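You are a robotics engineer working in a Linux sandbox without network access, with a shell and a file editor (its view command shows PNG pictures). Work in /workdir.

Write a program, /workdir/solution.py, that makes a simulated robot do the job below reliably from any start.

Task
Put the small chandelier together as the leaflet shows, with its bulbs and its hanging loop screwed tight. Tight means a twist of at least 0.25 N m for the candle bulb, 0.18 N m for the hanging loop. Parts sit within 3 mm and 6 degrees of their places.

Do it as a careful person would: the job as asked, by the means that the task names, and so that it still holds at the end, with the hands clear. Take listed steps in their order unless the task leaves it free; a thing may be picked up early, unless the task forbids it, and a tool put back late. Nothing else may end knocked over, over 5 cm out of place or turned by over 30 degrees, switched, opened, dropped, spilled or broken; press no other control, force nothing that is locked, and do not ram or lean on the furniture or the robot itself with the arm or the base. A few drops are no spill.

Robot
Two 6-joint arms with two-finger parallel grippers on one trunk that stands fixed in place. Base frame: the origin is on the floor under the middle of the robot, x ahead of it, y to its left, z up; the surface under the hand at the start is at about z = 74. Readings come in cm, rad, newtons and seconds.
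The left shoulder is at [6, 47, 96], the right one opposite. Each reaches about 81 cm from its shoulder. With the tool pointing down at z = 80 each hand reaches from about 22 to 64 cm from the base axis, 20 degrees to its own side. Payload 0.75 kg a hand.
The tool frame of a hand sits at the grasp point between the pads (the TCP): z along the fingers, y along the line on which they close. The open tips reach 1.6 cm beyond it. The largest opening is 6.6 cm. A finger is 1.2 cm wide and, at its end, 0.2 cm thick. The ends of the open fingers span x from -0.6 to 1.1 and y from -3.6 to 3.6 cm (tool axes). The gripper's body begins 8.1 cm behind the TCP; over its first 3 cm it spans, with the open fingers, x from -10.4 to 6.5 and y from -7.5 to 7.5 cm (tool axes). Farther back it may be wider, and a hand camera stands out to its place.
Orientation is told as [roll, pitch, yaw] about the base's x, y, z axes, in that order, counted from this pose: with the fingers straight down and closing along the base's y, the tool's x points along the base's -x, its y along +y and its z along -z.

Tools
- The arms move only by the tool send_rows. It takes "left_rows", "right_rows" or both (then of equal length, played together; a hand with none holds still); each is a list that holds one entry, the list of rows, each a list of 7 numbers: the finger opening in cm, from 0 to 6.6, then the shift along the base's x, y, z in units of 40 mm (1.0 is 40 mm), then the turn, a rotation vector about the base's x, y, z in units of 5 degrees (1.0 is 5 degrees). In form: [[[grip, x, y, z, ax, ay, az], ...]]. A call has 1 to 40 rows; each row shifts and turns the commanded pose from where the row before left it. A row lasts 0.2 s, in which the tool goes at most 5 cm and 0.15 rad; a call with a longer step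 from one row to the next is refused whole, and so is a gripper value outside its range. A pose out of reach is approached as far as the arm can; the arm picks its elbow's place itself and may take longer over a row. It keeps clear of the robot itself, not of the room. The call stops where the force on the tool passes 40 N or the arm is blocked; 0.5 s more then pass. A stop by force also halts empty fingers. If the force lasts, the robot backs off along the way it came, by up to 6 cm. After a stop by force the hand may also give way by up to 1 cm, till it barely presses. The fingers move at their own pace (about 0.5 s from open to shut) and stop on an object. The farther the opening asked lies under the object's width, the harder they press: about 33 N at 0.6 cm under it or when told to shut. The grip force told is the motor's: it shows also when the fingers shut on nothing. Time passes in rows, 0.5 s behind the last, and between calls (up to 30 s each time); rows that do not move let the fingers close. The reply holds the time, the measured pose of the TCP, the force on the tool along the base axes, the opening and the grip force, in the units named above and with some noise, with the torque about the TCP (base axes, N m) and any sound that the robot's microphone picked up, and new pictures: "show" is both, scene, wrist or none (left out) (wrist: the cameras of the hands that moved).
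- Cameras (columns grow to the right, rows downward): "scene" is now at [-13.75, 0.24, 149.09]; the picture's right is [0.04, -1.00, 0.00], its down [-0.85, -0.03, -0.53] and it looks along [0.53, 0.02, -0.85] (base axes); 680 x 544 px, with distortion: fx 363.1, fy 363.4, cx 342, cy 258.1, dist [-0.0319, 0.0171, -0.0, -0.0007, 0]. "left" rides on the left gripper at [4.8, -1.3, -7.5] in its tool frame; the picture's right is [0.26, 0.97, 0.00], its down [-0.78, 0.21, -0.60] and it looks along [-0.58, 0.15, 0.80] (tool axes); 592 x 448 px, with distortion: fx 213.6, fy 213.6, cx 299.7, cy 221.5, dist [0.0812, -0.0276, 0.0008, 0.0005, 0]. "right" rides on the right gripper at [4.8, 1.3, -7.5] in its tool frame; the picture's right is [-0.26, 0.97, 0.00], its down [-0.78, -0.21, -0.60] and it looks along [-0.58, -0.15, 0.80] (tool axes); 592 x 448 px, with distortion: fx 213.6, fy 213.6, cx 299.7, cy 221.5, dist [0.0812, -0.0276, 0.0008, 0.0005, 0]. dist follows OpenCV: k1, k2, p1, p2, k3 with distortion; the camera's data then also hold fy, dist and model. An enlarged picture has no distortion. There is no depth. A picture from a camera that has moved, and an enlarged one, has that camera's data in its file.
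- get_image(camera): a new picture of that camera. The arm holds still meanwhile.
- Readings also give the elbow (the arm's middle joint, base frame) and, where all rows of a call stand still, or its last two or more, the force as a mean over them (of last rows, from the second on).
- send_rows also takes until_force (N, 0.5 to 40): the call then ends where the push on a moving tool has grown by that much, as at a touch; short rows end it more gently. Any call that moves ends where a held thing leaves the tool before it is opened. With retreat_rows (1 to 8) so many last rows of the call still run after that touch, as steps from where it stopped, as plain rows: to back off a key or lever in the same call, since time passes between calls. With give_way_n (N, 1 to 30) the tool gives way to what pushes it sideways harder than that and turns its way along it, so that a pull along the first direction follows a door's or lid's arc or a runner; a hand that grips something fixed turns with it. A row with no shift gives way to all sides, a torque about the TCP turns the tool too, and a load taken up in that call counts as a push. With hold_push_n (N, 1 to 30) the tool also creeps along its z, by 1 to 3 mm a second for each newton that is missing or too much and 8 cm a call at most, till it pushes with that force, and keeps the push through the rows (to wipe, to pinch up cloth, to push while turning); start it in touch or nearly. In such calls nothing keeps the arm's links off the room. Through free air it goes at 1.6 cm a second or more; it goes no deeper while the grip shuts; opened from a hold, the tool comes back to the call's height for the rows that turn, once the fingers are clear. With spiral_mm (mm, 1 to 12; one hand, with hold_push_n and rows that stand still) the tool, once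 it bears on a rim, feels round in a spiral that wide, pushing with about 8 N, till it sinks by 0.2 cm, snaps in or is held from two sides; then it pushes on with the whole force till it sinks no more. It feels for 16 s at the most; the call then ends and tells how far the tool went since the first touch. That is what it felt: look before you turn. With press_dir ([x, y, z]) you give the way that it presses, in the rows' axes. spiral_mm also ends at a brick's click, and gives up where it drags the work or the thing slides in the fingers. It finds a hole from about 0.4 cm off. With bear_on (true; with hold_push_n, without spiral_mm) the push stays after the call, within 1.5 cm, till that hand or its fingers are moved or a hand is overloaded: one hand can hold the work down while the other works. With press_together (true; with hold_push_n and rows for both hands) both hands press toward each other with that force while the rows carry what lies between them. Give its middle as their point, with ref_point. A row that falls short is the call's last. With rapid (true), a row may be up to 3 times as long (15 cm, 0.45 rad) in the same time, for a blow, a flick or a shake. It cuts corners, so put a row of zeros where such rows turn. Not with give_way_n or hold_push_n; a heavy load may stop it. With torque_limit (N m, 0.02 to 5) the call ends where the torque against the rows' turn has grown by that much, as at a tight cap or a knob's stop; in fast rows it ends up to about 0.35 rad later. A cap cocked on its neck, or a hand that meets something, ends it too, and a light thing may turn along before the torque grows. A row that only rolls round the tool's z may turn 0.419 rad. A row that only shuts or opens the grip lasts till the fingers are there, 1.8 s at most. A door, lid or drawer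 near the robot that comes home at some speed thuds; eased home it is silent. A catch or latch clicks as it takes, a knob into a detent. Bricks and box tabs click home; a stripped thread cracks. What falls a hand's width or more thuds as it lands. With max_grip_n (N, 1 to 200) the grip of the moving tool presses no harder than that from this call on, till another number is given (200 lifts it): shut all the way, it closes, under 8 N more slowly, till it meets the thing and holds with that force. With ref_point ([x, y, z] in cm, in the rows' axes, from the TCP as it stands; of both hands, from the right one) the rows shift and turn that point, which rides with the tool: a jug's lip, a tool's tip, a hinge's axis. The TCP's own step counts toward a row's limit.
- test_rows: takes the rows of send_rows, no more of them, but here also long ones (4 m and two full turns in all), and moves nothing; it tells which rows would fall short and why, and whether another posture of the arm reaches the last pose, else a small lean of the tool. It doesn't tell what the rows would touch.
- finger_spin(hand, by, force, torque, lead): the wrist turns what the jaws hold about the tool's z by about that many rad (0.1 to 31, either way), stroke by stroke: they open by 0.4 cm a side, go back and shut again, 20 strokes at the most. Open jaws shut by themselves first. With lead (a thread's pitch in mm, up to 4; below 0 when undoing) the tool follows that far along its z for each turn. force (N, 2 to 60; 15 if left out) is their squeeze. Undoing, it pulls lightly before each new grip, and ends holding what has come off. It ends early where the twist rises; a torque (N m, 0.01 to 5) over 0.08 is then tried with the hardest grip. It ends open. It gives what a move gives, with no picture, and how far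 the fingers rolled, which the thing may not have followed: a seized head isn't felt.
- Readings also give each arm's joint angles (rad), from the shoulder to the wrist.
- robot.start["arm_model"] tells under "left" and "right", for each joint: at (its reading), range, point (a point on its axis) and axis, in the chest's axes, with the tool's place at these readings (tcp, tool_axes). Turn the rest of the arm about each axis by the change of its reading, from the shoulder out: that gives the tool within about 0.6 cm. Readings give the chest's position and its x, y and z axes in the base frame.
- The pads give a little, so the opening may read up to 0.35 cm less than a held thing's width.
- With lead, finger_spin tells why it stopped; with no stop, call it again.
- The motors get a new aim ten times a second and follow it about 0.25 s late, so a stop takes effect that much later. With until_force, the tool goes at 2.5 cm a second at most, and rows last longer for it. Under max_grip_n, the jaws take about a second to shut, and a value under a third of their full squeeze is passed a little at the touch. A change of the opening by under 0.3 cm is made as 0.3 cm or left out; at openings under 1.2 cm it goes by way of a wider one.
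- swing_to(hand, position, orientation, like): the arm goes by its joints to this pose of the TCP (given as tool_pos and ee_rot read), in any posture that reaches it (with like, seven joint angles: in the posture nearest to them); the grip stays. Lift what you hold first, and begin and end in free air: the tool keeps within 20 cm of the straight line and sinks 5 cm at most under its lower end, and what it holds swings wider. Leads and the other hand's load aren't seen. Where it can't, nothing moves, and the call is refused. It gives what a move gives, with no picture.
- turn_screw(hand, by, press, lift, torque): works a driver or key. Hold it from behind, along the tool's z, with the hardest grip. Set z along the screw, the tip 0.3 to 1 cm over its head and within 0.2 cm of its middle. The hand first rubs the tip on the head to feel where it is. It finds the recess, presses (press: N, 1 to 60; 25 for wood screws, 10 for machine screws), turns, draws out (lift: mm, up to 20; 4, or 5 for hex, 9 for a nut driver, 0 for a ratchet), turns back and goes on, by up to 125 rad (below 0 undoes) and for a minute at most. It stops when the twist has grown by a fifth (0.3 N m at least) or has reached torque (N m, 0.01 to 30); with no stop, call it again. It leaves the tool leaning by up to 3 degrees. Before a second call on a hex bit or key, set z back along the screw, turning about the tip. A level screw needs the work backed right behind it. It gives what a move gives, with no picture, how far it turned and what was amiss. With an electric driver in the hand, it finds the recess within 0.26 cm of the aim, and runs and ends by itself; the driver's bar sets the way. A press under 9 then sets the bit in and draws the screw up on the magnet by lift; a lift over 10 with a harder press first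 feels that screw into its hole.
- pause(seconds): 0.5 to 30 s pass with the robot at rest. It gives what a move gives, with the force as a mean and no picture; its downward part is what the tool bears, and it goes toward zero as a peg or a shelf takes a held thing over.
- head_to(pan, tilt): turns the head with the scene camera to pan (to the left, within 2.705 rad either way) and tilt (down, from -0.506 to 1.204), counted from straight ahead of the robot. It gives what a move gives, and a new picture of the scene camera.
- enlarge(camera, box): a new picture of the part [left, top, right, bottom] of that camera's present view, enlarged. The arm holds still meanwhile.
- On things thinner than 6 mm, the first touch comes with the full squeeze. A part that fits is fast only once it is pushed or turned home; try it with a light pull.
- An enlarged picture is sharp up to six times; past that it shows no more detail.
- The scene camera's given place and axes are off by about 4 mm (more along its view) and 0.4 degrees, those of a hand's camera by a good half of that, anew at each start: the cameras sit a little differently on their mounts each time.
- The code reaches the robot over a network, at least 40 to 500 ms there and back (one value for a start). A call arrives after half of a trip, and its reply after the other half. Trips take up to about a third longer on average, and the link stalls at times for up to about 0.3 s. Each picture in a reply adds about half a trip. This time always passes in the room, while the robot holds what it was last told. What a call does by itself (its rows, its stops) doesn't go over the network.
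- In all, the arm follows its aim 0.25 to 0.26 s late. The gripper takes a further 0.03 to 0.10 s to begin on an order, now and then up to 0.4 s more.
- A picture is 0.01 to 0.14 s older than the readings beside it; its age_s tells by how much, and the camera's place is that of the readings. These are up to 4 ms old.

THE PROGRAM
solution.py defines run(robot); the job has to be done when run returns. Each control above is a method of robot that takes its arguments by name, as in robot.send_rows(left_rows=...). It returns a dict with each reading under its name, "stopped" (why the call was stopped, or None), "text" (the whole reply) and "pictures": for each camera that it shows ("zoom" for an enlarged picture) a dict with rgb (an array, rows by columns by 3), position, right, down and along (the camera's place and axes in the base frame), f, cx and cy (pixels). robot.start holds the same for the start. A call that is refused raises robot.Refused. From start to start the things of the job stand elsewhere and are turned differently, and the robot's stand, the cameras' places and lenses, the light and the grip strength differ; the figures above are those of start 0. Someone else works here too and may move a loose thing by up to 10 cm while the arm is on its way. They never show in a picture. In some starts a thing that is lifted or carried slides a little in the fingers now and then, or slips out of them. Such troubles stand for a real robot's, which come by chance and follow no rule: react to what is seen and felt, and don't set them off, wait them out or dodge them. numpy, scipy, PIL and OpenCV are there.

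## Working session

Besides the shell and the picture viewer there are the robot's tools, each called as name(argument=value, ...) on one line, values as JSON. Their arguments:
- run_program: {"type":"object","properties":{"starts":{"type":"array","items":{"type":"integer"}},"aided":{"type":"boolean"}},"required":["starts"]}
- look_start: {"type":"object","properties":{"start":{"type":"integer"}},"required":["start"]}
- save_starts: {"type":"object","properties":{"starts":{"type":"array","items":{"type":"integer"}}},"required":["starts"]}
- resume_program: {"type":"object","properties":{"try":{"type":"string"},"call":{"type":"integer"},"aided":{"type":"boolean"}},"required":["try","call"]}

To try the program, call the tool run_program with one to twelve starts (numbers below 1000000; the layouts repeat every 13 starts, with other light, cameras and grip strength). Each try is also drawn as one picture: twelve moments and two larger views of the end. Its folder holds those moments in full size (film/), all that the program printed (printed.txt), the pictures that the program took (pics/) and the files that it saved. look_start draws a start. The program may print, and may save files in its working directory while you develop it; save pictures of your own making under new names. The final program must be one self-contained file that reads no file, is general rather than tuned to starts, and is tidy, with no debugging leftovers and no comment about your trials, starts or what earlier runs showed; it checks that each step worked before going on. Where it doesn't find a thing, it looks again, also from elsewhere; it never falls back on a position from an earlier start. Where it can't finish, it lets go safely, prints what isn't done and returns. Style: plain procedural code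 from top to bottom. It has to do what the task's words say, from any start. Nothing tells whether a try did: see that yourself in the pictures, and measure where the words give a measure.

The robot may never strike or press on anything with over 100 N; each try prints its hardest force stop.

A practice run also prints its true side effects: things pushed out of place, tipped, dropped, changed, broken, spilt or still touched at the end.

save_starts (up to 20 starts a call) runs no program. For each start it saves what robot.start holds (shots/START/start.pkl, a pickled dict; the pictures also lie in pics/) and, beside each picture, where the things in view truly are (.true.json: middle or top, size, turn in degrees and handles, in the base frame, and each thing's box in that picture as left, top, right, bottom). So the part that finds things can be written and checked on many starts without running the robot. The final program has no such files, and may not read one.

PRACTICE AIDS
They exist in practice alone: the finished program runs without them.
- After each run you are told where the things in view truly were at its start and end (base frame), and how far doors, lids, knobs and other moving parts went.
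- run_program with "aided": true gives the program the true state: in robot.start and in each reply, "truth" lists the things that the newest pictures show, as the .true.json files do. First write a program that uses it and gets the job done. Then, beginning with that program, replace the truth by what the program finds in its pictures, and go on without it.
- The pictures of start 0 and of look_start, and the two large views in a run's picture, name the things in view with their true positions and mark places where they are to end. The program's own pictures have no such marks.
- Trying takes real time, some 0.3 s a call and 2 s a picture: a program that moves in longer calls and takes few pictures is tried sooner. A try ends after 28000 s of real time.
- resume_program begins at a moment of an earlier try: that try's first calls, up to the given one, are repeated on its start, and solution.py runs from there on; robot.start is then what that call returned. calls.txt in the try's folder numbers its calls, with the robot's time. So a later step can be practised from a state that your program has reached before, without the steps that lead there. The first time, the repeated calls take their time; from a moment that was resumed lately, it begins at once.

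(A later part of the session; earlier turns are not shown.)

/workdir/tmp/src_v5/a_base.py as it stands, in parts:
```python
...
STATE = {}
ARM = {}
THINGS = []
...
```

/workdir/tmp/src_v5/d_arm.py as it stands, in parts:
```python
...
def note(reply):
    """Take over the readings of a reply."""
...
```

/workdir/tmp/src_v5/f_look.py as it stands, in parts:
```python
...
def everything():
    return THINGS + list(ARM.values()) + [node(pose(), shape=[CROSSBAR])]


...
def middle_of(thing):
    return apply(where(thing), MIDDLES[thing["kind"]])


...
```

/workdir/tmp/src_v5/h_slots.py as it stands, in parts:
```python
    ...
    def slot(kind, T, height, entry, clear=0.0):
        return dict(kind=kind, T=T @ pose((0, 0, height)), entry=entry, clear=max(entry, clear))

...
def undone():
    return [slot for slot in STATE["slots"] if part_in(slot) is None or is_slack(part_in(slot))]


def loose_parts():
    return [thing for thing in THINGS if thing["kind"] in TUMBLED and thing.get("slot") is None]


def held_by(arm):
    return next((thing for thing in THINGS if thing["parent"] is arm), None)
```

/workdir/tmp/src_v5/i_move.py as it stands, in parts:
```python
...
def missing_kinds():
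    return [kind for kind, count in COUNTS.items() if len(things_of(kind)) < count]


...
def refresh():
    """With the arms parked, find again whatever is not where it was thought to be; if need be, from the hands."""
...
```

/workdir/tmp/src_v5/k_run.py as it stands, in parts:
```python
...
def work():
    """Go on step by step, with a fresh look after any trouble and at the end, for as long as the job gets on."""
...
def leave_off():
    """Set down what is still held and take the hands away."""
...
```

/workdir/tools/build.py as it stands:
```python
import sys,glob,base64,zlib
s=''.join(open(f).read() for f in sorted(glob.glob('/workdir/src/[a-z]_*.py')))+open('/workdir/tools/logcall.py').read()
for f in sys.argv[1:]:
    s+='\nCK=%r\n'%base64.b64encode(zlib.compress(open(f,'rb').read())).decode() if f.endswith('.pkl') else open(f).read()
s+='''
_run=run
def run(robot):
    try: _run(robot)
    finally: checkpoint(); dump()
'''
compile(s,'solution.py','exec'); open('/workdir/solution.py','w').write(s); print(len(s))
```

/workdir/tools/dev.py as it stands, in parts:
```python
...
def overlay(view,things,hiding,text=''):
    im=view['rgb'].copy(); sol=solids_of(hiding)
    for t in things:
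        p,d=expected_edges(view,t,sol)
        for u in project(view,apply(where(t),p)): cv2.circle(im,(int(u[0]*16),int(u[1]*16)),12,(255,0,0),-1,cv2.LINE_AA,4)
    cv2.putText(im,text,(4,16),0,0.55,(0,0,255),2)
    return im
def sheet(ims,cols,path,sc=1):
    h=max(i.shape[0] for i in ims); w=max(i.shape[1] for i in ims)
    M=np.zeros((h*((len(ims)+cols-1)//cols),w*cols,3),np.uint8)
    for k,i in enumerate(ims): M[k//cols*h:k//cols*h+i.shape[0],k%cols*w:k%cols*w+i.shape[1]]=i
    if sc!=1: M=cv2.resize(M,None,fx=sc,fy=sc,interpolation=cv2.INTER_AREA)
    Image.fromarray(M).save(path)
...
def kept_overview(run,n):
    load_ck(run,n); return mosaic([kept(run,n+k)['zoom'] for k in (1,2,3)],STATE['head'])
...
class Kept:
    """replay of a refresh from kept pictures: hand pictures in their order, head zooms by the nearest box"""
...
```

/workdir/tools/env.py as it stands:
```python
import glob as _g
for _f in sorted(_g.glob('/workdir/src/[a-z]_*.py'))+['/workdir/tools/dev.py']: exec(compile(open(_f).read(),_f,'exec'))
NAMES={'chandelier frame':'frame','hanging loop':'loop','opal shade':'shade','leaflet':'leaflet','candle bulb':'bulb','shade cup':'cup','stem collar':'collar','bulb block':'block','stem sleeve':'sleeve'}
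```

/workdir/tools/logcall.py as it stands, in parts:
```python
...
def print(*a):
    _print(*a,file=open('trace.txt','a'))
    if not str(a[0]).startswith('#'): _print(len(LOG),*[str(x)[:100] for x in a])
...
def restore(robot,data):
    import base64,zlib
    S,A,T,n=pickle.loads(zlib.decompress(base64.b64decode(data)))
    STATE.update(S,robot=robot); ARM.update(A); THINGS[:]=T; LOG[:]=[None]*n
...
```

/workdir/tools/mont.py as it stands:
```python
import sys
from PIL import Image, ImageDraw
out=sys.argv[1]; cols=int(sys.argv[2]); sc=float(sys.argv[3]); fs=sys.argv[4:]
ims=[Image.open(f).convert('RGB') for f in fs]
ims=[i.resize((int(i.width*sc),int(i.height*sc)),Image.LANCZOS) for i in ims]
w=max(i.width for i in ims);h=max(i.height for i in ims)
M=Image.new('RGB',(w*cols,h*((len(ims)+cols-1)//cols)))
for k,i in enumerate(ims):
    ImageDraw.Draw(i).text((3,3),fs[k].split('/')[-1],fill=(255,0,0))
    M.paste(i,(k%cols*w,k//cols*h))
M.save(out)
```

```bash
cd /workdir && cat tools/logcall.py; cat src/c_edges.py; ls runs | tail -40; ls runs/034_start109 | head -50
```

```text
import pickle,time
from PIL import Image
np.set_printoptions(precision=2,suppress=True,linewidth=200)
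LOG=[]
_print=print
def print(*a):
    _print(*a,file=open('trace.txt','a'))
    if not str(a[0]).startswith('#'): _print(len(LOG),*[str(x)[:100] for x in a])
_call=call
def call(control,**k):
    t0=time.time(); r=_call(control,**k)
    LOG.append((control,k,dict({a:b for a,b in r.items() if a!='pictures'},t0=t0,t1=time.time(),cpu=time.process_time())))
    extra=[l for l in r.get('text','').split('\n') if l and not l.startswith(('time_s','left_','right_','chest','head pan','left joints allow','right joints allow','truth','stops so far'))] if control not in('enlarge','get_image','head_to') else []
    if r.get('stopped') or extra: print('#%d'%len(LOG),control,'STOPPED' if r.get('stopped') else '',' | '.join(extra).replace('; the commanded pose is now the measured one','')[:400])
    return r
def fmt(x):
    if isinstance(x,np.ndarray) and x.shape==(6,): return '[%.2f %.2f %.2f|%.1f %.1f %.1f]'%(*x[:3],*(x[3:]/DEG))
    if isinstance(x,(float,np.floating)): return '%.2f'%x
    return str(x)
def trace(text,views,*values):
    name=''
    if views:
        ims=[]; sol=solids_of(everything())
        for v in views:
            im=v['rgb'].copy()
            for t in THINGS:
                for u in project(v,apply(where(t),expected_edges(v,t,sol,7)[0])): cv2.circle(im,(int(u[0]*16),int(u[1]*16)),10,(255,0,0),-1,cv2.LINE_AA,4)
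            ims.append(im)
        h=max(i.shape[0] for i in ims); name='v%04d.jpg'%len(LOG)
        Image.fromarray(np.hstack([np.pad(i,((0,h-i.shape[0]),(0,0),(0,0))) for i in ims])).save(name,quality=90)
    print('#%d'%len(LOG),text,*map(fmt,values))
def checkpoint():
    S={k:v for k,v in STATE.items() if k!='robot'}
    pickle.dump((S,ARM,THINGS,len(LOG)),open('ck%04d.pkl'%len(LOG),'wb'))
def restore(robot,data):
    import base64,zlib
    S,A,T,n=pickle.loads(zlib.decompress(base64.b64decode(data)))
    STATE.update(S,robot=robot); ARM.update(A); THINGS[:]=T; LOG[:]=[None]*n
def dump():
    pickle.dump(LOG,open('log.pkl','wb'))


# ---------------------------------------------------------------- what a camera should see

def lathe_edges(s, eye, step):
    """Points, tangents and outward directions on the outline and the creases of a turned solid."""
    a, b, n = s["a"], s["b"], s["normal"]
    far, side = np.hypot(eye[0], eye[1]) + 1e-9, heading(eye)
    found = []
    for i, (r, z) in enumerate(a):
        m = n[i - 1]
        if r > 0.05:
            count = int(np.clip(2 * np.pi * r / step, 8, 120))
            t = (np.arange(count) + 0.37 * i) * 2 * np.pi / count
            sight = np.c_[far * np.cos(t) - r, np.full(count, eye[2] - z)]
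            before, after = sight @ m > 0, sight @ n[i] > 0
            bulging = m[0] * n[i, 1] - m[1] * n[i, 0] > 0
            t = side + t[((before != after) & bulging) | (before & after & (m @ n[i] < 0.6))]
            c, sn, out = np.cos(t), np.sin(t), unit(m + n[i])
            found.append(np.c_[r * c, r * sn, z + 0 * t, -sn, c, 0 * t, out[0] * c, out[0] * sn, out[1] + 0 * t])
        if abs(n[i, 0]) > 1e-6 and max(r, b[i, 0]) > 0.05:
            k = (n[i, 0] * r - n[i, 1] * (eye[2] - z)) / (n[i, 0] * far)
            count = int(min(norm(b[i] - a[i]) / step + 0.5, 40))
            if abs(k) < 1 and count:
                p = a[i] + np.outer((np.arange(count) + 0.5) / count, b[i] - a[i])
                for t in (side + np.arccos(k), side - np.arccos(k)):
                    plane = np.array([[np.cos(t), np.sin(t), 0], [0, 0, 1]])
                    directions = np.r_[unit(b[i] - a[i]) @ plane, n[i] @ plane]
                    found.append(np.c_[p @ plane, np.tile(directions, (count, 1))])
    return found


def convex_edges(s, eye, step):
    found = []
    for a, b, m, n in s["edges"]:
        before, after = (eye - a) @ m > 0, (eye - a) @ n > 0
        count = int(min(norm(b - a) / step + 0.5, 40))
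        if count and (before != after or (before and m @ n < 0.6 and s["colour"] != "black")):
            p = a + np.outer((np.arange(count) + 0.5) / count, b - a)
            found.append(np.c_[p, np.tile(np.r_[unit(b - a), unit(m + n)], (count, 1))])
    return found


def first_hit(s, eye, rays):
    """For rays from the eye, in the solid's axes: the multiple of each ray at which it meets the solid."""
    with np.errstate(all="ignore"):
        if "planes" in s:
            slope = rays @ s["planes"][:, :3].T + 1e-12
            t = -(s["planes"][:, :3] @ eye + s["planes"][:, 3]) / slope
            front = np.where(slope < 0, t, -np.inf).max(1)
            back = np.where(slope > 0, t, np.inf).min(1)
            return np.where((front < back) & (front > 0), front, np.inf)
        a, b, (nr, nz) = s["a"], s["b"], s["normal"].T
        level, climb = nr * a[:, 0] + nz * (a[:, 1] - eye[2]), -rays[:, 2:] * nz
        dd, de, ee = (rays[:, :2] ** 2).sum(1)[:, None], (rays[:, :2] @ eye[:2])[:, None], eye[:2] @ eye[:2]
        A, B, C = nr ** 2 * dd - climb ** 2, nr ** 2 * de - level * climb, nr ** 2 * ee - level ** 2
        root = np.sqrt(np.where(np.abs(nr) < 1e-6, 0, B * B - A * C))
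        best = np.full(len(rays), np.inf)
        for t in ((-B - root) / A, (-B + root) / A):
            r, z = np.sqrt(dd * t * t + 2 * de * t + ee) - a[:, 0], eye[2] + t * rays[:, 2:] - a[:, 1]
            along = z * nr - r * nz
            on = (t > 0) & (np.abs(r * nr + z * nz) < 1e-3) & (along >= 0) & (along <= norm(b - a))
            best = np.minimum(best, np.where(on, t, np.inf).min(1))
        return best


def cast(solids, eye, rays):
    """The nearest hit of each ray among placed solids, and which solid it is (-1 for none)."""
    best, which = np.full(len(rays), np.inf), np.full(len(rays), -1)
    ways = unit(rays)
    for k, (s, T) in enumerate(solids):
        to = apply(T, s["middle"]) - eye
        near = np.flatnonzero(to @ to - np.maximum(ways @ to, 0) ** 2 < s["radius"] ** 2)
        if len(near):
            t = first_hit(s, (eye - T[:3, 3]) @ T[:3, :3], rays[near] @ T[:3, :3])
            closer = t < best[near]
            best[near[closer]], which[near[closer]] = t[closer], k
    return best, which


def node(T, uncertainty=None, parent=None, shape=(), **more):
    """Something with a pose in its parent's axes and an uncertainty along and about its own."""
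    return dict(T=T, spread=uncertainty, parent=parent, shape=shape, **more)


def where(n):
    return n["T"] if n["parent"] is None else where(n["parent"]) @ n["T"]


def lineage(n):
    return [] if n is None else [n] + lineage(n["parent"])


def among(n, nodes):
    return any(n is m for m in nodes)


def solids_of(nodes):
    return [(s, T @ s["T"]) for n in nodes for T in [where(n)] for s in n["shape"]]


def spread(shift, angle, R=None):
    """An uncertainty (cm, degrees) as a matrix root; with R it is meant along the base's axes."""
    S = np.diag(np.r_[np.ones(3) * shift, np.ones(3) * angle * DEG])
    return S if R is None else np.kron(np.eye(2), R[:3, :3].T) @ S


def project(view, points):
    p = apply(inverse(where(view["eye"])), points)
    return p[..., :2] / np.maximum(p[..., 2:], 1e-3) * view["f"] + view["c"]


def inside(view, pixels, margin=3):
    return ((pixels > margin) & (pixels < view["size"] - 1 - margin)).all(-1)


def in_sight(view, middle, radius):
    p = apply(inverse(where(view["eye"])), middle)
    low, high = -view["c"] / view["f"], (view["size"] - view["c"]) / view["f"]
    return (np.all(p[:2] - low * p[2] > -radius * np.hypot(1, low))
            and np.all(p[:2] - high * p[2] < radius * np.hypot(1, high)))


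def expected_edges(view, thing, solids, spacing=5.0):
    """Points and tangents, in the thing's axes, of its edges that are neither hidden nor black on black."""
    eye, W = where(view["eye"])[:3, 3], where(thing)
    found, black = [np.zeros((0, 9))], []
    for s in thing["shape"]:
        T = W @ s["T"]
        if s["drawn"] and in_sight(view, apply(T, s["middle"]), s["radius"]):
            local = (eye - T[:3, 3]) @ T[:3, :3]
            step = spacing * norm(local - s["middle"]) / view["f"]
            for e in (convex_edges if "planes" in s else lathe_edges)(s, local, step):
                found.append((e.reshape(-1, 3) @ T[:3, :3].T).reshape(-1, 9) + np.r_[T[:3, 3], np.zeros(6)])
                black += [s["colour"] == "black"] * len(e)
    e = np.vstack(found)
    shown = inside(view, project(view, e[:, :3]))
    e, black = e[shown], np.array(black, bool)[shown]
    if not len(e):
        return e[:, :3], e[:, 3:6]
    solids = solids + solids_of(view.get("own", []))
    depth, behind = cast(solids, eye, e[:, :3] + 0.03 * e[:, 6:] - eye)
    e = e[(depth > 1) & ~(black & np.array([s["colour"] == "black" for s, _ in solids] + [False])[behind])]
    return apply(inverse(W), e[:, :3]), e[:, 3:6] @ W[:3, :3]


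def edge_pixels(view, thing, points, tangents):
    """The pixels of a thing's edge points and the edges' normals there."""
    W = where(thing)
    u = project(view, apply(W, points))
    along = unit(project(view, apply(W, points + 0.01 * tangents)) - u)
    return u, np.c_[-along[:, 1], along[:, 0]]


def pixel_slopes(view, thing, points, free):
    """How the pixels of the thing's points move with each free node's pose, in units of its spread."""
    E, X = where(view["eye"]), apply(where(thing), points)
    p = apply(inverse(E), X)
    g = (E[:3, :2].T - (p[:, :2] / p[:, 2:])[:, :, None] * E[:3, 2]) * (view["f"] / p[:, 2])[:, None, None]
    J = np.zeros((len(X), 2, 6 * len(free)))
    for k, n in enumerate(free):
        sign = among(n, lineage(thing)) - among(n, lineage(view["eye"]))
        if sign:
            N = where(n)
            lever = np.cross((X - N[:3, 3])[:, None], g)
            J[:, :, 6 * k:6 * k + 6] = sign * np.concatenate([g @ N[:3, :3], lever @ N[:3, :3]], 2) @ n["spread"]
    return J


# ---------------------------------------------------------------- fitting shapes to pictures

def make_view(picture, eye):
    """A picture without its distortion, made ready for finding edges, with the node of its camera."""
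    rgb, f, c = np.asarray(picture["rgb"], np.uint8), picture["f"], np.array([picture["cx"], picture["cy"]])
    if picture.get("dist") is not None:
        K = np.array([[f, 0, c[0]], [0, picture.get("fy", f), c[1]], [0, 0, 1]])
        plain = np.array([[f, 0, c[0]], [0, f, c[1]], [0, 0, 1]])
        maps = cv2.initUndistortRectifyMap(K, np.array(picture["dist"], float), None, plain,
                                           rgb.shape[1::-1], cv2.CV_32F)
        filled = cv2.remap(np.ones(rgb.shape[:2], np.uint8), *maps, cv2.INTER_NEAREST)
        cut = next((k for k in range(1, 60) if filled[k:-k, k:-k].all()), 60)
        rgb = cv2.remap(rgb, *maps, cv2.INTER_CUBIC, borderMode=cv2.BORDER_REPLICATE)[cut:-cut, cut:-cut]
        c = c - cut
    r, g, b = np.moveaxis(np.sqrt(rgb.astype(np.float32) + 25) * 24, 2, 0)
    tones = np.dstack([(r + g + b) / 3, 1.3 * (b - (r + g) / 2), r - g])
    return dict(rgb=rgb, tones=cv2.GaussianBlur(tones, (0, 0), 0.8), f=f, c=c, size=np.array(rgb.shape[1::-1]),
                eye=eye, fields={})


def edge_field(view, scale):
    """Edge directions at a scale in pixels, as complex numbers of twice their angle and of size up to 1."""
    if scale not in view["fields"]:
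        shrink = max(1, scale // 2)
        small = cv2.resize(view["tones"], None, fx=1 / shrink, fy=1 / shrink, interpolation=cv2.INTER_AREA)
        small = cv2.GaussianBlur(small, (0, 0), 0.7)
        gx, gy = cv2.Scharr(small, -1, 1, 0) / 32, cv2.Scharr(small, -1, 0, 1) / 32
        xx, xy, yy = (gx * gx).sum(2), (gx * gy).sum(2), (gy * gy).sum(2)
        field = np.dstack([xx - yy, 2 * xy]) / (xx + yy + 25)[..., None]
        field = cv2.GaussianBlur(field, (0, 0), 0.6 * scale / shrink)
        view["fields"][scale] = (np.pad(field[..., 0] + 1j * field[..., 1], 1), shrink)
    return view["fields"][scale]


def edge_match(view, scale, pixels, normals):
    field, shrink = edge_field(view, scale)
    x = np.clip((pixels[..., 0] + 0.5) / shrink + 1, 0, field.shape[1] - 1).astype(int)
    y = np.clip((pixels[..., 1] + 0.5) / shrink + 1, 0, field.shape[0] - 1).astype(int)
    return (field[y, x] * ((normals[:, 0] - 1j * normals[:, 1]) ** 2).astype(np.complex64)).real


def search(moving, views, things, hiding, samples=2500):
    """Move one node, within its spread, to where the things' edges match the pictures best."""
    rng = np.random.default_rng(0)
    solids, sets = solids_of(hiding), []
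    for view in views:
        for thing in things:
            if among(moving, lineage(thing)) != among(moving, lineage(view["eye"])):
                points, tangents = expected_edges(view, thing, solids)
                if len(points):
                    sets.append((view, thing, points, tangents))
    if not sets:
        return
    skip = 1 + sum(len(s[2]) for s in sets) // 350
    sets = [(v, *edge_pixels(v, t, p[::skip], d[::skip]), pixel_slopes(v, t, p[::skip], [moving]))
            for v, t, p, d in sets]
    slopes = np.vstack([s[3].reshape(-1, 6) for s in sets])
    power, axes = np.linalg.eigh(2 * slopes.T @ slopes / len(slopes))
    reach = np.sqrt(np.maximum(power, 1e-9))
    tries = rng.normal(size=(samples, 6)) * 1.2
    scale = int(2 ** np.clip(np.round(np.log2(reach[-1] / 4 + 1e-9)), 1, 4))
    for scale in (scale, scale, max(scale // 2, 2), max(scale // 4, 2), max(scale // 8, 1)):
        score = sum(edge_match(v, scale, u + (tries @ J.reshape(-1, 6).T).reshape(len(tries), -1, 2), n).sum(1)
                    for v, u, n, J in sets) * 2 / len(slopes) - 0.002 * (tries ** 2).sum(1)
        best = tries[np.argsort(-score)[:25]]
        scatter = rng.normal(size=(samples // 2, 6)) * np.minimum(0.6, scale / reach) @ axes.T
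        tries = np.vstack([best, best[rng.integers(0, 25, len(scatter))] + scatter])
    moving["T"] = moving["T"] @ nudge(moving["spread"] @ best[0])


def edge_candidates(view, pixels, normals, reach):
    """Offsets and strengths of the three best edges that cross each normal within reach pixels."""
    steps = np.arange(-reach - 2, reach + 3, dtype=float)
    line = 0
    for aside in (-1.5, 0, 1.5):
        at = (pixels + aside * normals[:, ::-1] * [1, -1])[:, None] + steps[:, None] * normals[:, None]
        line = line + cv2.remap(view["tones"], at.astype(np.float32), None, cv2.INTER_LINEAR,
                                borderMode=cv2.BORDER_REPLICATE) / 3
    slope = norm(line[:, 2:] - line[:, :-2]) / 2
    a, b, c = slope[:, :-2], slope[:, 1:-1], slope[:, 2:]
    peak = np.where((b >= a) & (b > c) & (b > 2.0) & (b > 0.25 * slope.max(1, keepdims=True)), b, 0)
    offset = steps[2:-2] + 0.5 * (a - c) / np.minimum(a - 2 * b + c, -1e-6)
    order = np.argsort(-peak, 1)[:, :3]
    peak = np.take_along_axis(peak, order, 1)
    return np.where(peak > 0, np.take_along_axis(offset, order, 1), 1e3), peak


def fit(free, views, things, hiding, priors=None, reaches=(6, 3, 2)):
    """Refine the free nodes' poses so that the things' edges fall on those in the pictures.

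    Notes on each thing how many edge points were in sight and which share of them was found.
    Returns the remaining covariance of the poses.
    """
    priors = priors or [n["T"] for n in free]
    size = 6 * len(free)
    H = np.eye(size)
    for reach in reaches:
        solids, sets = solids_of(hiding), []
        for view in views:
            for thing in things:
                points, tangents = expected_edges(view, thing, solids)
                if len(points) > 3:
                    u, n = edge_pixels(view, thing, points, tangents)
                    depth = np.median(norm(apply(where(thing), points) - where(view["eye"])[:3, 3]))
                    blur = max(1.0, 0.02 * view["f"] / depth)
                    offset, peak = edge_candidates(view, u, n, int(np.ceil(reach * blur)))
                    sets.append((view, thing, points, n, (u * n).sum(1)[:, None] + offset, peak, blur))
        for width in (reach, 0.7 * reach, 0.5 * reach, 0.4 * reach):
            H = np.eye(size)
            pull = np.concatenate([np.zeros(0)]
                                  + [np.linalg.solve(n["spread"], gap(n["T"], P)) for n, P in zip(free, priors)])
            for thing in things:
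                thing["sighted"], thing["found"] = 0, 0
            for view, thing, points, n, marks, peak, blur in sets:
                miss = (marks - (project(view, apply(where(thing), points)) * n).sum(1)[:, None]) / blur
                trust = peak / (peak + 6) / (1 + (miss / width) ** 2) ** 2
                pick = trust.argmax(1)[:, None]
                miss, trust = np.take_along_axis(miss, pick, 1)[:, 0], np.take_along_axis(trust, pick, 1)[:, 0]
                J = np.einsum("ni,nik->nk", n, pixel_slopes(view, thing, points, free)) / blur
                weight = trust * 2 / (1 + len(points) / 80)
                H += J.T @ (J * weight[:, None])
                pull += J.T @ (weight * miss)
                thing["sighted"] += len(points)
                thing["found"] += int((np.abs(miss) < 1.2).sum())
            for n, d in zip(free, np.linalg.solve(H, pull).reshape(-1, 6)):
                n["T"] = n["T"] @ nudge(n["spread"] @ d)
    root = np.zeros((size, size))
    for k, n in enumerate(free):
        root[6 * k:6 * k + 6, 6 * k:6 * k + 6] = n["spread"]
    return root @ np.linalg.solve(H, root.T)
031_start173
031_start174
031_start175
031_start176
031_start177
031_start178
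031_start179
031_start180
032_start181
032_start194
032_start5005
032_start5006
032_start5007
032_start5008
032_start5009
032_start5011
032_start5013
032_start5014
032_start5015
032_start5016
033_start0
033_start1
033_start104
033_start107
033_start108
033_start194
033_start2
033_start5008
034_start0
034_start1
034_start107
034_start108
034_start109
034_start110
034_start111
034_start112
034_start113
034_start114
034_start115
034_start2
calls.txt
ck0026.pkl
ck0047.pkl
ck0092.pkl
ck0103.pkl
ck0109.pkl
ck0128.pkl
ck0137.pkl
ck0139.pkl
ck0162.pkl
ck0185.pkl
ck0208.pkl
ck0231.pkl
ck0254.pkl
ck0277.pkl
ck0300.pkl
ck0323.pkl
film
film.png
log.pkl
pic0110.pkl
pic0111.pkl
pic0112.pkl
pic0114.pkl
pic0116.pkl
pic0118.pkl
pic0120.pkl
pic0124.pkl
pic0126.pkl
pic0130.pkl
pic0133.pkl
pic0140.pkl
pic0141.pkl
pic0142.pkl
pic0144.pkl
pic0146.pkl
pic0148.pkl
pic0150.pkl
pic0154.pkl
pic0156.pkl
pic0158.pkl
pic0160.pkl
pic0163.pkl
pic0164.pkl
pic0165.pkl
pic0167.pkl
pic0169.pkl
pic0171.pkl
pic0173.pkl
pic0177.pkl
```

```bash
cd /workdir && export OMP_NUM_THREADS=1 && cat > tmp/a.py <<'E'
exec(open('tools/env.py').read())
def trace(t,v,*a): print('   ',t,*a)
ims=[]
for run,n in (('034_start109',109),('034_start107',551)):
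    K=Kept(run,n)
    print(run,n,missing_kinds(),[ (held_by(a) or {}).get('kind') for a in ARM.values()])
    v=kept_overview(run,n); K=Kept(run,n)
    t0=time.time()
    try: refresh()
    except Trouble as e: print('T',e)
    print(time.time()-t0,missing_kinds())
    for t in loose_parts(): print(t['kind'],middle_of(t),t['T'][2,2],t.get('level'))
    L=K.L
    tr=next(e[2]['truth'] for e in L[n:] if e and e[2].get('truth'))
    print([(x.get('name'),np.round(x.get('middle',x.get('top')),1).tolist()) for x in tr] if isinstance(tr,list) else str(tr)[:600])
    v['eye']=STATE['head']
    ims.append(overlay(v,THINGS,everything()))
sheet(ims,1,'tmp/a.png',0.8)
E
timeout 550 python tmp/a.py
```

```text
034_start109 109 ['collar'] [None, None]
    lying collar [58.89 -9.54 75.  ] 1.0 0 0
    aloft collar [57.58 -9.37 76.38] -2.8579525571834062e-05 0 0
    refreshed ['collar']
T REPLAY over
2.6148910522460938 ['collar']
shade [46.26 51.11 78.9 ] 0.9999981313169897 True
shade [60.05 47.38 78.89] 0.9999999916041188 True
shade [57.58 37.99 78.9 ] 0.9999999622271797 True
cup [66.55 19.45 74.81] 0.999996248748345 True
cup [46.73 35.77 74.81] 0.9999999372686881 True
cup [71.94 29.15 74.81] 0.999997104706117 True
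bulb [ 40.35 -23.05  75.6 ] 0.2823817910949297 True
bulb [ 63.68 -29.19  75.63] -0.005623556641539356 True
bulb [26.01 -9.93 75.57] 0.2772560478091765 True
loop [36.32 -8.61 74.92] -0.275711664668121 TrueTraceback (most recent call last):
  File "/workdir/tmp/a.py", line 15, in <module>
    print([(x.get('name'),np.round(x.get('middle',x.get('top')),1).tolist()) for x in tr] if isinstance(tr,list) else str(tr)[:600])
                          ~~~~~~~~^^^^^^^^^^^^^^^^^^^^^^^^^^^^^^^^
    return _wrapfunc(a, 'round', decimals=decimals, out=out)
    return _wrapit(obj, method, *args, **kwds)
    result = getattr(arr, method)(*args, **kwds)
TypeError: unsupported operand type(s) for *: 'NoneType' and 'float'
```

```bash
cd /workdir && cat > tmp/resume.py <<'E'

def run(robot):
    restore(robot,CK); note(robot.start); STATE["stale"]=True
    work(); leave_off()
    print("Not done: " + ", ".join(slot["kind"] for slot in undone()) if undone() else "The chandelier is together.")
E
python tools/build.py runs/034_start109/ck0109.pkl tmp/resume.py; sed -n 105,114p runs/034_start109/calls.txt | cut -c1-200
```

```text
133151
105 193.7 s send_rows
106 194.9 s send_rows
107 196.1 s swing_to
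108 200.1 s send_rows
109 201.1 s swing_to
110 201.4 s enlarge
111 201.9 s enlarge
112 202.4 s enlarge
113 210.9 s send_rows
114 211.2 s get_image
```

resume_program(try="034_start109", call=109)

```text
start 109: the program ran to its end; ended at 602 s after 237 calls; force stops 0; side effects: none; picture: runs/035_start109/film.png
truly, at the start (base frame, cm): chandelier frame middle [36.4, 13.6, 81.9], turned 151.0 degrees; shade cup middle [46.4, 35.6, 74.8], turned -33.0 degrees; opal shade middle [46.0, 50.9, 78.9], turned -145.0 degrees; shade cup middle [71.7, 28.9, 74.8], turned 99.0 degrees; opal shade middle [59.8, 47.2, 78.9], turned -97.0 degrees; shade cup middle [66.2, 19.2, 74.8], turned -44.0 degrees; opal shade middle [57.3, 37.8, 78.9], turned -8.0 degrees; stem sleeve middle [32.8, -17.1, 78.0], turned -25.0 degrees; stem collar middle [57.7, -16.4, 75.0], turned -97.0 degrees; candle bulb middle [39.9, -23.2, 75.6], turned -35.0 degrees; candle bulb middle [63.2, -29.3, 75.7], turned 150.0 degrees; candle bulb middle [59.0, 3.9, 75.6], turned 24.0 degrees; hanging loop middle [35.9, -8.8, 74.9], turned -43.0 degrees; bulb block middle [53.5, -9.5, 75.1], turned 0.0 degrees
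truly, at the end (base frame, cm): chandelier frame middle [36.4, 13.6, 81.9], turned 151.0 degrees; shade cup middle [46.4, 35.6, 74.8], turned -33.0 degrees; opal shade middle [46.0, 50.9, 78.9], turned -145.0 degrees; shade cup middle [71.7, 28.9, 74.8], turned 99.0 degrees; opal shade middle [59.8, 47.2, 78.9], turned -97.0 degrees; shade cup middle [66.2, 19.2, 74.8], turned -44.0 degrees; opal shade middle [57.3, 37.8, 78.9], turned -8.0 degrees; stem sleeve middle [37.8, 16.1, 82.6], turned 35.0 degrees; stem collar middle [37.9, 16.1, 87.6], turned 28.0 degrees; candle bulb middle [39.9, -23.2, 75.6], turned -35.0 degrees; candle bulb middle [63.2, -29.3, 75.7], turned 150.0 degrees; candle bulb middle [25.6, -10.1, 75.6], turned -104.0 degrees; hanging loop middle [35.9, -8.8, 74.9], turned -43.0 degrees
121 Trouble: the collar or a thing near it is not where it was
130 Trouble: the collar or a thing near it is not where it was
139 Trouble: the collar or a thing near it is not where it was
207 Trouble: the collar does not sit in its place
257 Trouble: the collar does not sit in its place
273 Trouble: stopped in row 6 (left hand): the held thing left the tool; the commanded pose is now the measured o
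326 Trouble: the collar does not sit in its place
335 Trouble: the collar or a thing near it is not where it was
344 Trouble: the collar or a thing near it is not where it was
346 Not done: collar, loop, cup, cup, cup, bulb, bulb, bulb, shade, shade, shade
```

```bash
cd /workdir && cut -c1-220 runs/035_start109/trace.txt | head -120; ls runs/035_start109
```

```text
#117 lying collar [57.54 -9.3  76.38] 0.00 55 74
#117 aloft collar [56.94 -9.25 76.5 ] -0.89 73 94
#117 refreshed []
#117 CARRY collar right [56.94 -9.25 76.5 ] -> [ 50. -42.  76.] lean 180.00 0.00
#119 obs  [-0.02 0.09 -0.03|0.6 0.3 0.3] co [-0.19 -0.01 0.08|-2.3 15.1 -0.5] ['52/53']
#121 obs  [-0.00 0.06 -0.01|0.4 0.1 0.2] co [0.01 0.02 0.13|-1.2 2.7 -3.0] ['57/60']
Trouble: the collar or a thing near it is not where it was
#126 refreshed []
#126 CARRY collar right [56.79 -9.22 76.21] -> [ 49.29 -33.29  76.38] lean -140.00 0.00
#128 obs  [-0.01 0.00 -0.01|-0.1 -0.0 0.0] co [-0.01 -0.01 -0.08|0.0 -0.2 0.0] ['44/50']
#130 obs  [-0.00 0.04 -0.09|0.2 0.3 0.3] co [-0.01 0.01 0.01|0.0 1.0 -0.9] ['63/66']
Trouble: the collar or a thing near it is not where it was
#135 refreshed []
#135 CARRY collar right [56.78 -9.25 76.39] -> [ 48.   -47.    76.38] lean 133.00 0.00
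#137 obs  [-0.00 0.04 -0.08|-0.1 -0.1 -0.0] co [0.06 0.03 0.02|-1.5 -0.6 -0.0] ['60/61']
#139 obs  [0.01 0.04 -0.14|-0.2 -0.0 -0.1] co [0.04 0.05 -0.02|0.4 -0.5 -0.1] ['49/49']
Trouble: the collar or a thing near it is not where it was
#144 refreshed []
#144 CARRY collar right [56.66 -9.17 76.38] -> [ 52.   -51.    76.38] lean -133.00 0.00
#146 obs  [-0.01 0.04 0.02|-0.2 0.2 -0.2] co [-0.09 -0.12 0.10|0.3 0.2 0.0] ['39/44']
#148 obs  [-0.01 0.03 0.02|-0.1 0.2 -0.2] co [-0.03 -0.00 0.04|0.5 1.0 -0.2] ['50/54']
#155 obs  [-0.05 -0.02 0.02|-0.0 -0.1 -0.0] co [0.08 0.06 -0.01|0.3 -2.2 -0.1] ['77/83']
#163 obs  [-0.12 -0.09 -0.08|-0.0 -0.1 -0.1] co [0.00 0.11 0.03|-0.3 0.0 -0.0] ['81/99']
#163 CARRY collar right [ 52.16 -51.98  76.38] -> [38.2  16.33 86.56] lean 55.00 0.00
#165 obs  [0.01 -0.07 -0.23|-0.2 0.3 0.1] co [0.01 0.16 0.10|0.5 0.0 0.0] ['53/58']
#169 pinched collar 4.35
#173 obs  [0.26 0.02 0.03|0.2 -0.1 0.2] co [-0.02 0.00 -0.08|-0.6 -0.7 0.1] fr [-0.02 0.01 0.00|0.1 -0.0 0.0] ['60/64', '264/292']
#176 obs  [0.08 0.05 0.05|0.0 -0.3 0.2] co [-0.02 -0.00 0.03|0.8 0.6 -0.1] fr [0.01 -0.00 0.00|-0.1 0.0 0.0] ['59/62', '299/335']
#188   in 12 [ 0.01 -0.05 -0.83] -0.02
#201 down 12 [0.07 0.04 0.84] 0.00 0.92
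#207 obs  [0.01 0.03 0.07|0.0 -0.2 0.1] co [-0.00 0.00 -0.14|1.1 -0.6 0.0] fr [0.02 0.03 0.01|0.0 0.0 0.1] ['30/33', '418/472']
#207 RESULT collar [-0.01 -0.02  0.69] 1.25
Trouble: the collar does not sit in its place
#212 refreshed []
#212 CARRY collar left [38.21 16.34 88.26] -> [38.21 16.36 86.56] lean -0.00 0.00
#214 obs  [-0.00 -0.10 0.09|-0.3 0.0 0.0] co [-0.04 -0.04 0.07|-0.4 -0.0 0.0] ['40/42']
#216 obs  [-0.00 -0.06 0.04|-0.2 0.0 0.0] co [-0.01 -0.01 -0.02|0.1 0.4 -3.8] ['93/96']
#224 obs  [0.00 0.04 -0.03|0.0 0.0 0.0] co [-0.01 0.01 -0.07|-0.5 0.6 -0.0] fr [-0.01 0.00 0.01|0.0 -0.1 0.1] ['88/90', '431/479']
#227 obs  [0.00 0.05 -0.01|-0.0 0.0 0.1] co [-0.00 -0.00 -0.00|0.1 0.2 -0.0] fr [-0.00 0.01 0.02|0.1 -0.1 -0.0] ['87/90', '505/557']
#237   in 10 [ 0.03 -0.01 -0.63] 0.04
#251 down 13 [ 0.07 -0.06  0.82] 0.00 0.97
#257 obs  [-0.00 0.04 -0.01|-0.0 0.1 -0.0] co [0.01 -0.00 0.01|-0.3 -0.3 0.0] fr [-0.01 -0.02 0.01|-0.0 0.1 -0.0] ['88/94', '628/679']
#257 RESULT collar [ 0.02 -0.01  0.84] 0.49
Trouble: the collar does not sit in its place
#262 refreshed []
#262 CARRY collar left [38.21 16.35 88.43] -> [38.19 16.37 86.56] lean 20.00 0.00
#264 obs  [0.02 0.06 0.00|0.0 -0.0 -0.1] co [-0.02 0.01 -0.03|0.2 -0.4 -0.0] ['36/36']
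#266 obs  [0.02 0.05 0.00|0.0 -0.0 -0.1] co [-0.01 -0.01 -0.01|-0.9 0.6 -2.4] ['84/90']
#273 send_rows STOPPED stopped in row 6 (left hand): the held thing left the tool
Trouble: stopped in row 6 (left hand): the held thing left the tool; the commanded pose is now the measured one
#287 lying collar [48.82 20.01 76.38] 0.00 36 61
#287 aloft collar [38.19 16.4  88.37] 1.00 88 90
#287 refreshed []
#287 CARRY collar left [38.19 16.4  88.37] -> [38.21 16.35 86.56] lean -0.00 0.00
#289 obs  [-0.02 -0.03 0.04|-0.1 0.1 0.1] co [0.06 0.06 -0.04|4.1 -2.3 0.0] ['36/38']
#291 obs  [-0.02 -0.04 0.04|-0.1 0.1 0.1] co [0.00 -0.01 0.00|0.2 -0.2 -2.9] ['92/98']
#300 obs  [-0.01 0.06 -0.02|0.0 0.0 -0.0] co [0.16 0.25 -0.06|0.6 -0.9 -0.0] fr [0.01 -0.03 0.01|0.1 0.2 0.1] ['86/88', '408/482']
#303 obs  [0.01 0.03 -0.02|0.0 0.1 0.0] co [0.10 0.13 0.01|-0.4 0.1 0.0] fr [0.00 -0.02 0.01|-0.1 0.1 -0.0] ['79/82', '478/557']
#315   in 12 [-0.01  0.02 -0.63] 0.09
#320 down 4 [-0.04  0.1   0.79] 0.00 0.99
#326 obs  [0.00 0.02 -0.04|0.0 0.0 -0.0] co [-0.02 0.00 0.04|0.3 -0.0 0.0] fr [0.00 -0.01 0.01|-0.1 -0.1 -0.0] ['90/93', '612/684']
#326 RESULT collar [-0.03  0.04  0.83] 0.36
Trouble: the collar does not sit in its place
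#331 refreshed []
#331 CARRY collar left [38.22 16.33 88.41] -> [38.17 16.38 86.56] lean -20.00 0.00
#333 obs  [-0.03 -0.04 0.02|0.1 0.0 -0.1] co [0.00 -0.03 -0.02|-0.1 -0.1 -0.0] ['48/51']
#335 obs  [-0.03 -0.03 0.02|0.0 0.0 -0.1] co [-0.00 -0.01 -0.00|0.3 -0.1 -2.1] ['99/104']
Trouble: the collar or a thing near it is not where it was
#340 refreshed []
#340 CARRY collar left [38.21 16.35 88.42] -> [38.19 16.37 86.56] lean 32.00 0.00
#342 obs  [-0.10 0.02 -0.01|0.0 0.2 0.0] co [0.07 -0.01 -0.05|-0.1 0.4 -0.0] ['32/39']
#344 obs  [-0.12 0.01 -0.01|0.0 0.3 0.0] co [0.01 -0.00 -0.01|0.8 -0.8 7.1] ['53/54']
Trouble: the collar or a thing near it is not where it was
Not done: collar, loop, cup, cup, cup, bulb, bulb, bulb, shade, shade, shade
calls.txt
ck0109.pkl
ck0121.pkl
ck0130.pkl
ck0139.pkl
ck0163.pkl
ck0207.pkl
ck0257.pkl
ck0273.pkl
ck0326.pkl
ck0335.pkl
ck0346.pkl
film
film.png
log.pkl
pics
printed.txt
solution.py
trace.txt
v0117.jpg
v0119.jpg
v0121.jpg
v0126.jpg
v0128.jpg
v0130.jpg
v0135.jpg
v0137.jpg
v0139.jpg
v0144.jpg
v0146.jpg
v0148.jpg
v0155.jpg
v0163.jpg
v0165.jpg
v0173.jpg
v0176.jpg
v0207.jpg
v0212.jpg
v0214.jpg
v0216.jpg
v0224.jpg
v0227.jpg
v0257.jpg
v0262.jpg
v0264.jpg
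v0266.jpg
v0287.jpg
v0289.jpg
v0291.jpg
v0300.jpg
v0303.jpg
v0326.jpg
v0331.jpg
v0333.jpg
v0335.jpg
v0340.jpg
v0342.jpg
v0344.jpg
```

View /workdir/runs/035_start109/film.png

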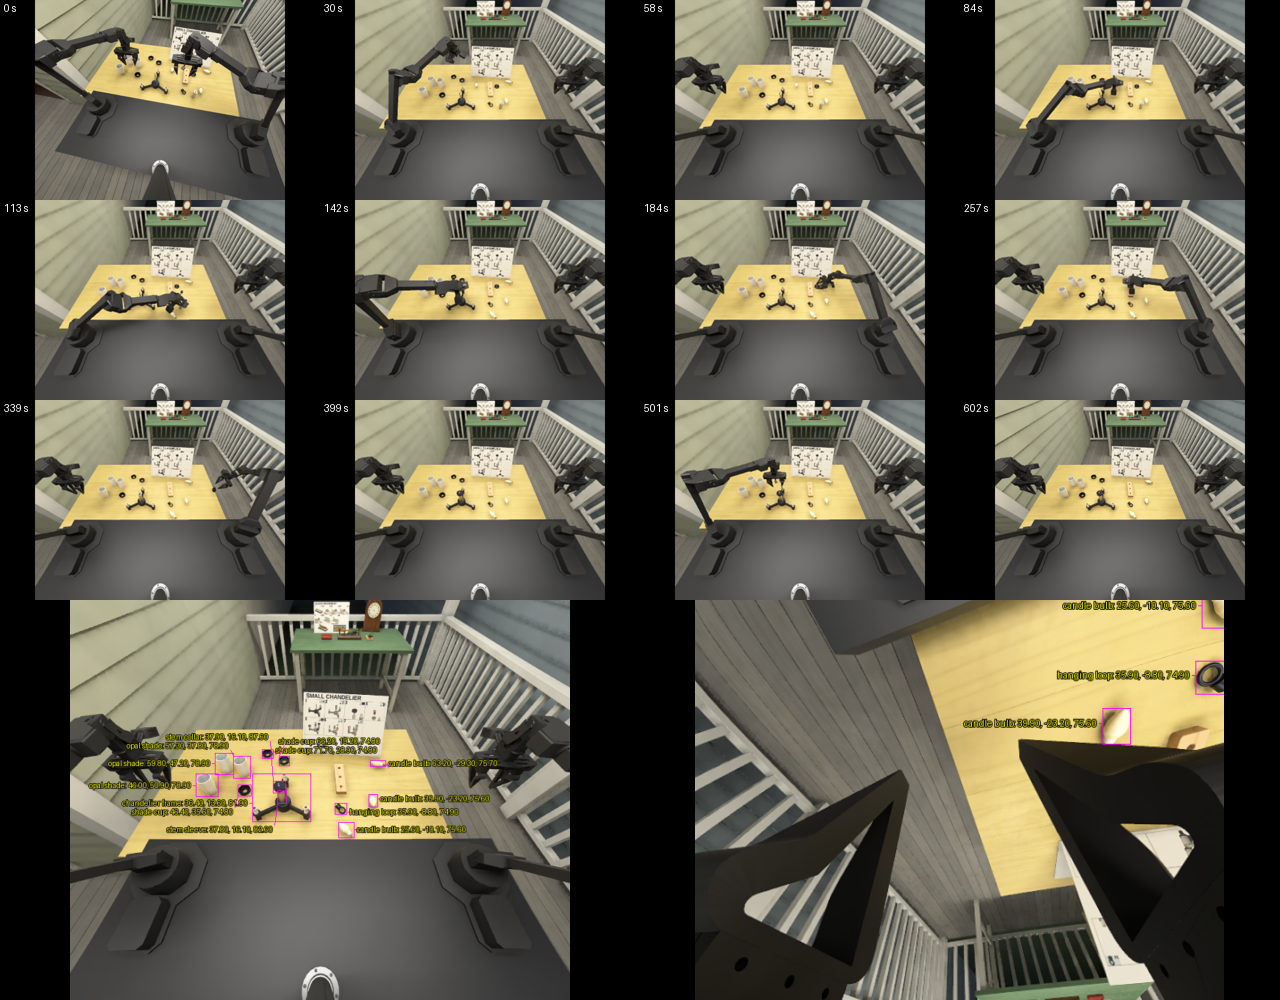

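```bash
cd /workdir && python tools/mont.py tmp/m.png 2 0.7 runs/035_start109/v0117.jpg runs/035_start109/v0130.jpg runs/035_start109/v0148.jpg runs/035_start109/v0163.jpg runs/035_start109/v0176.jpg runs/035_start109/v0257.jpg
```

```text
(no output)
```

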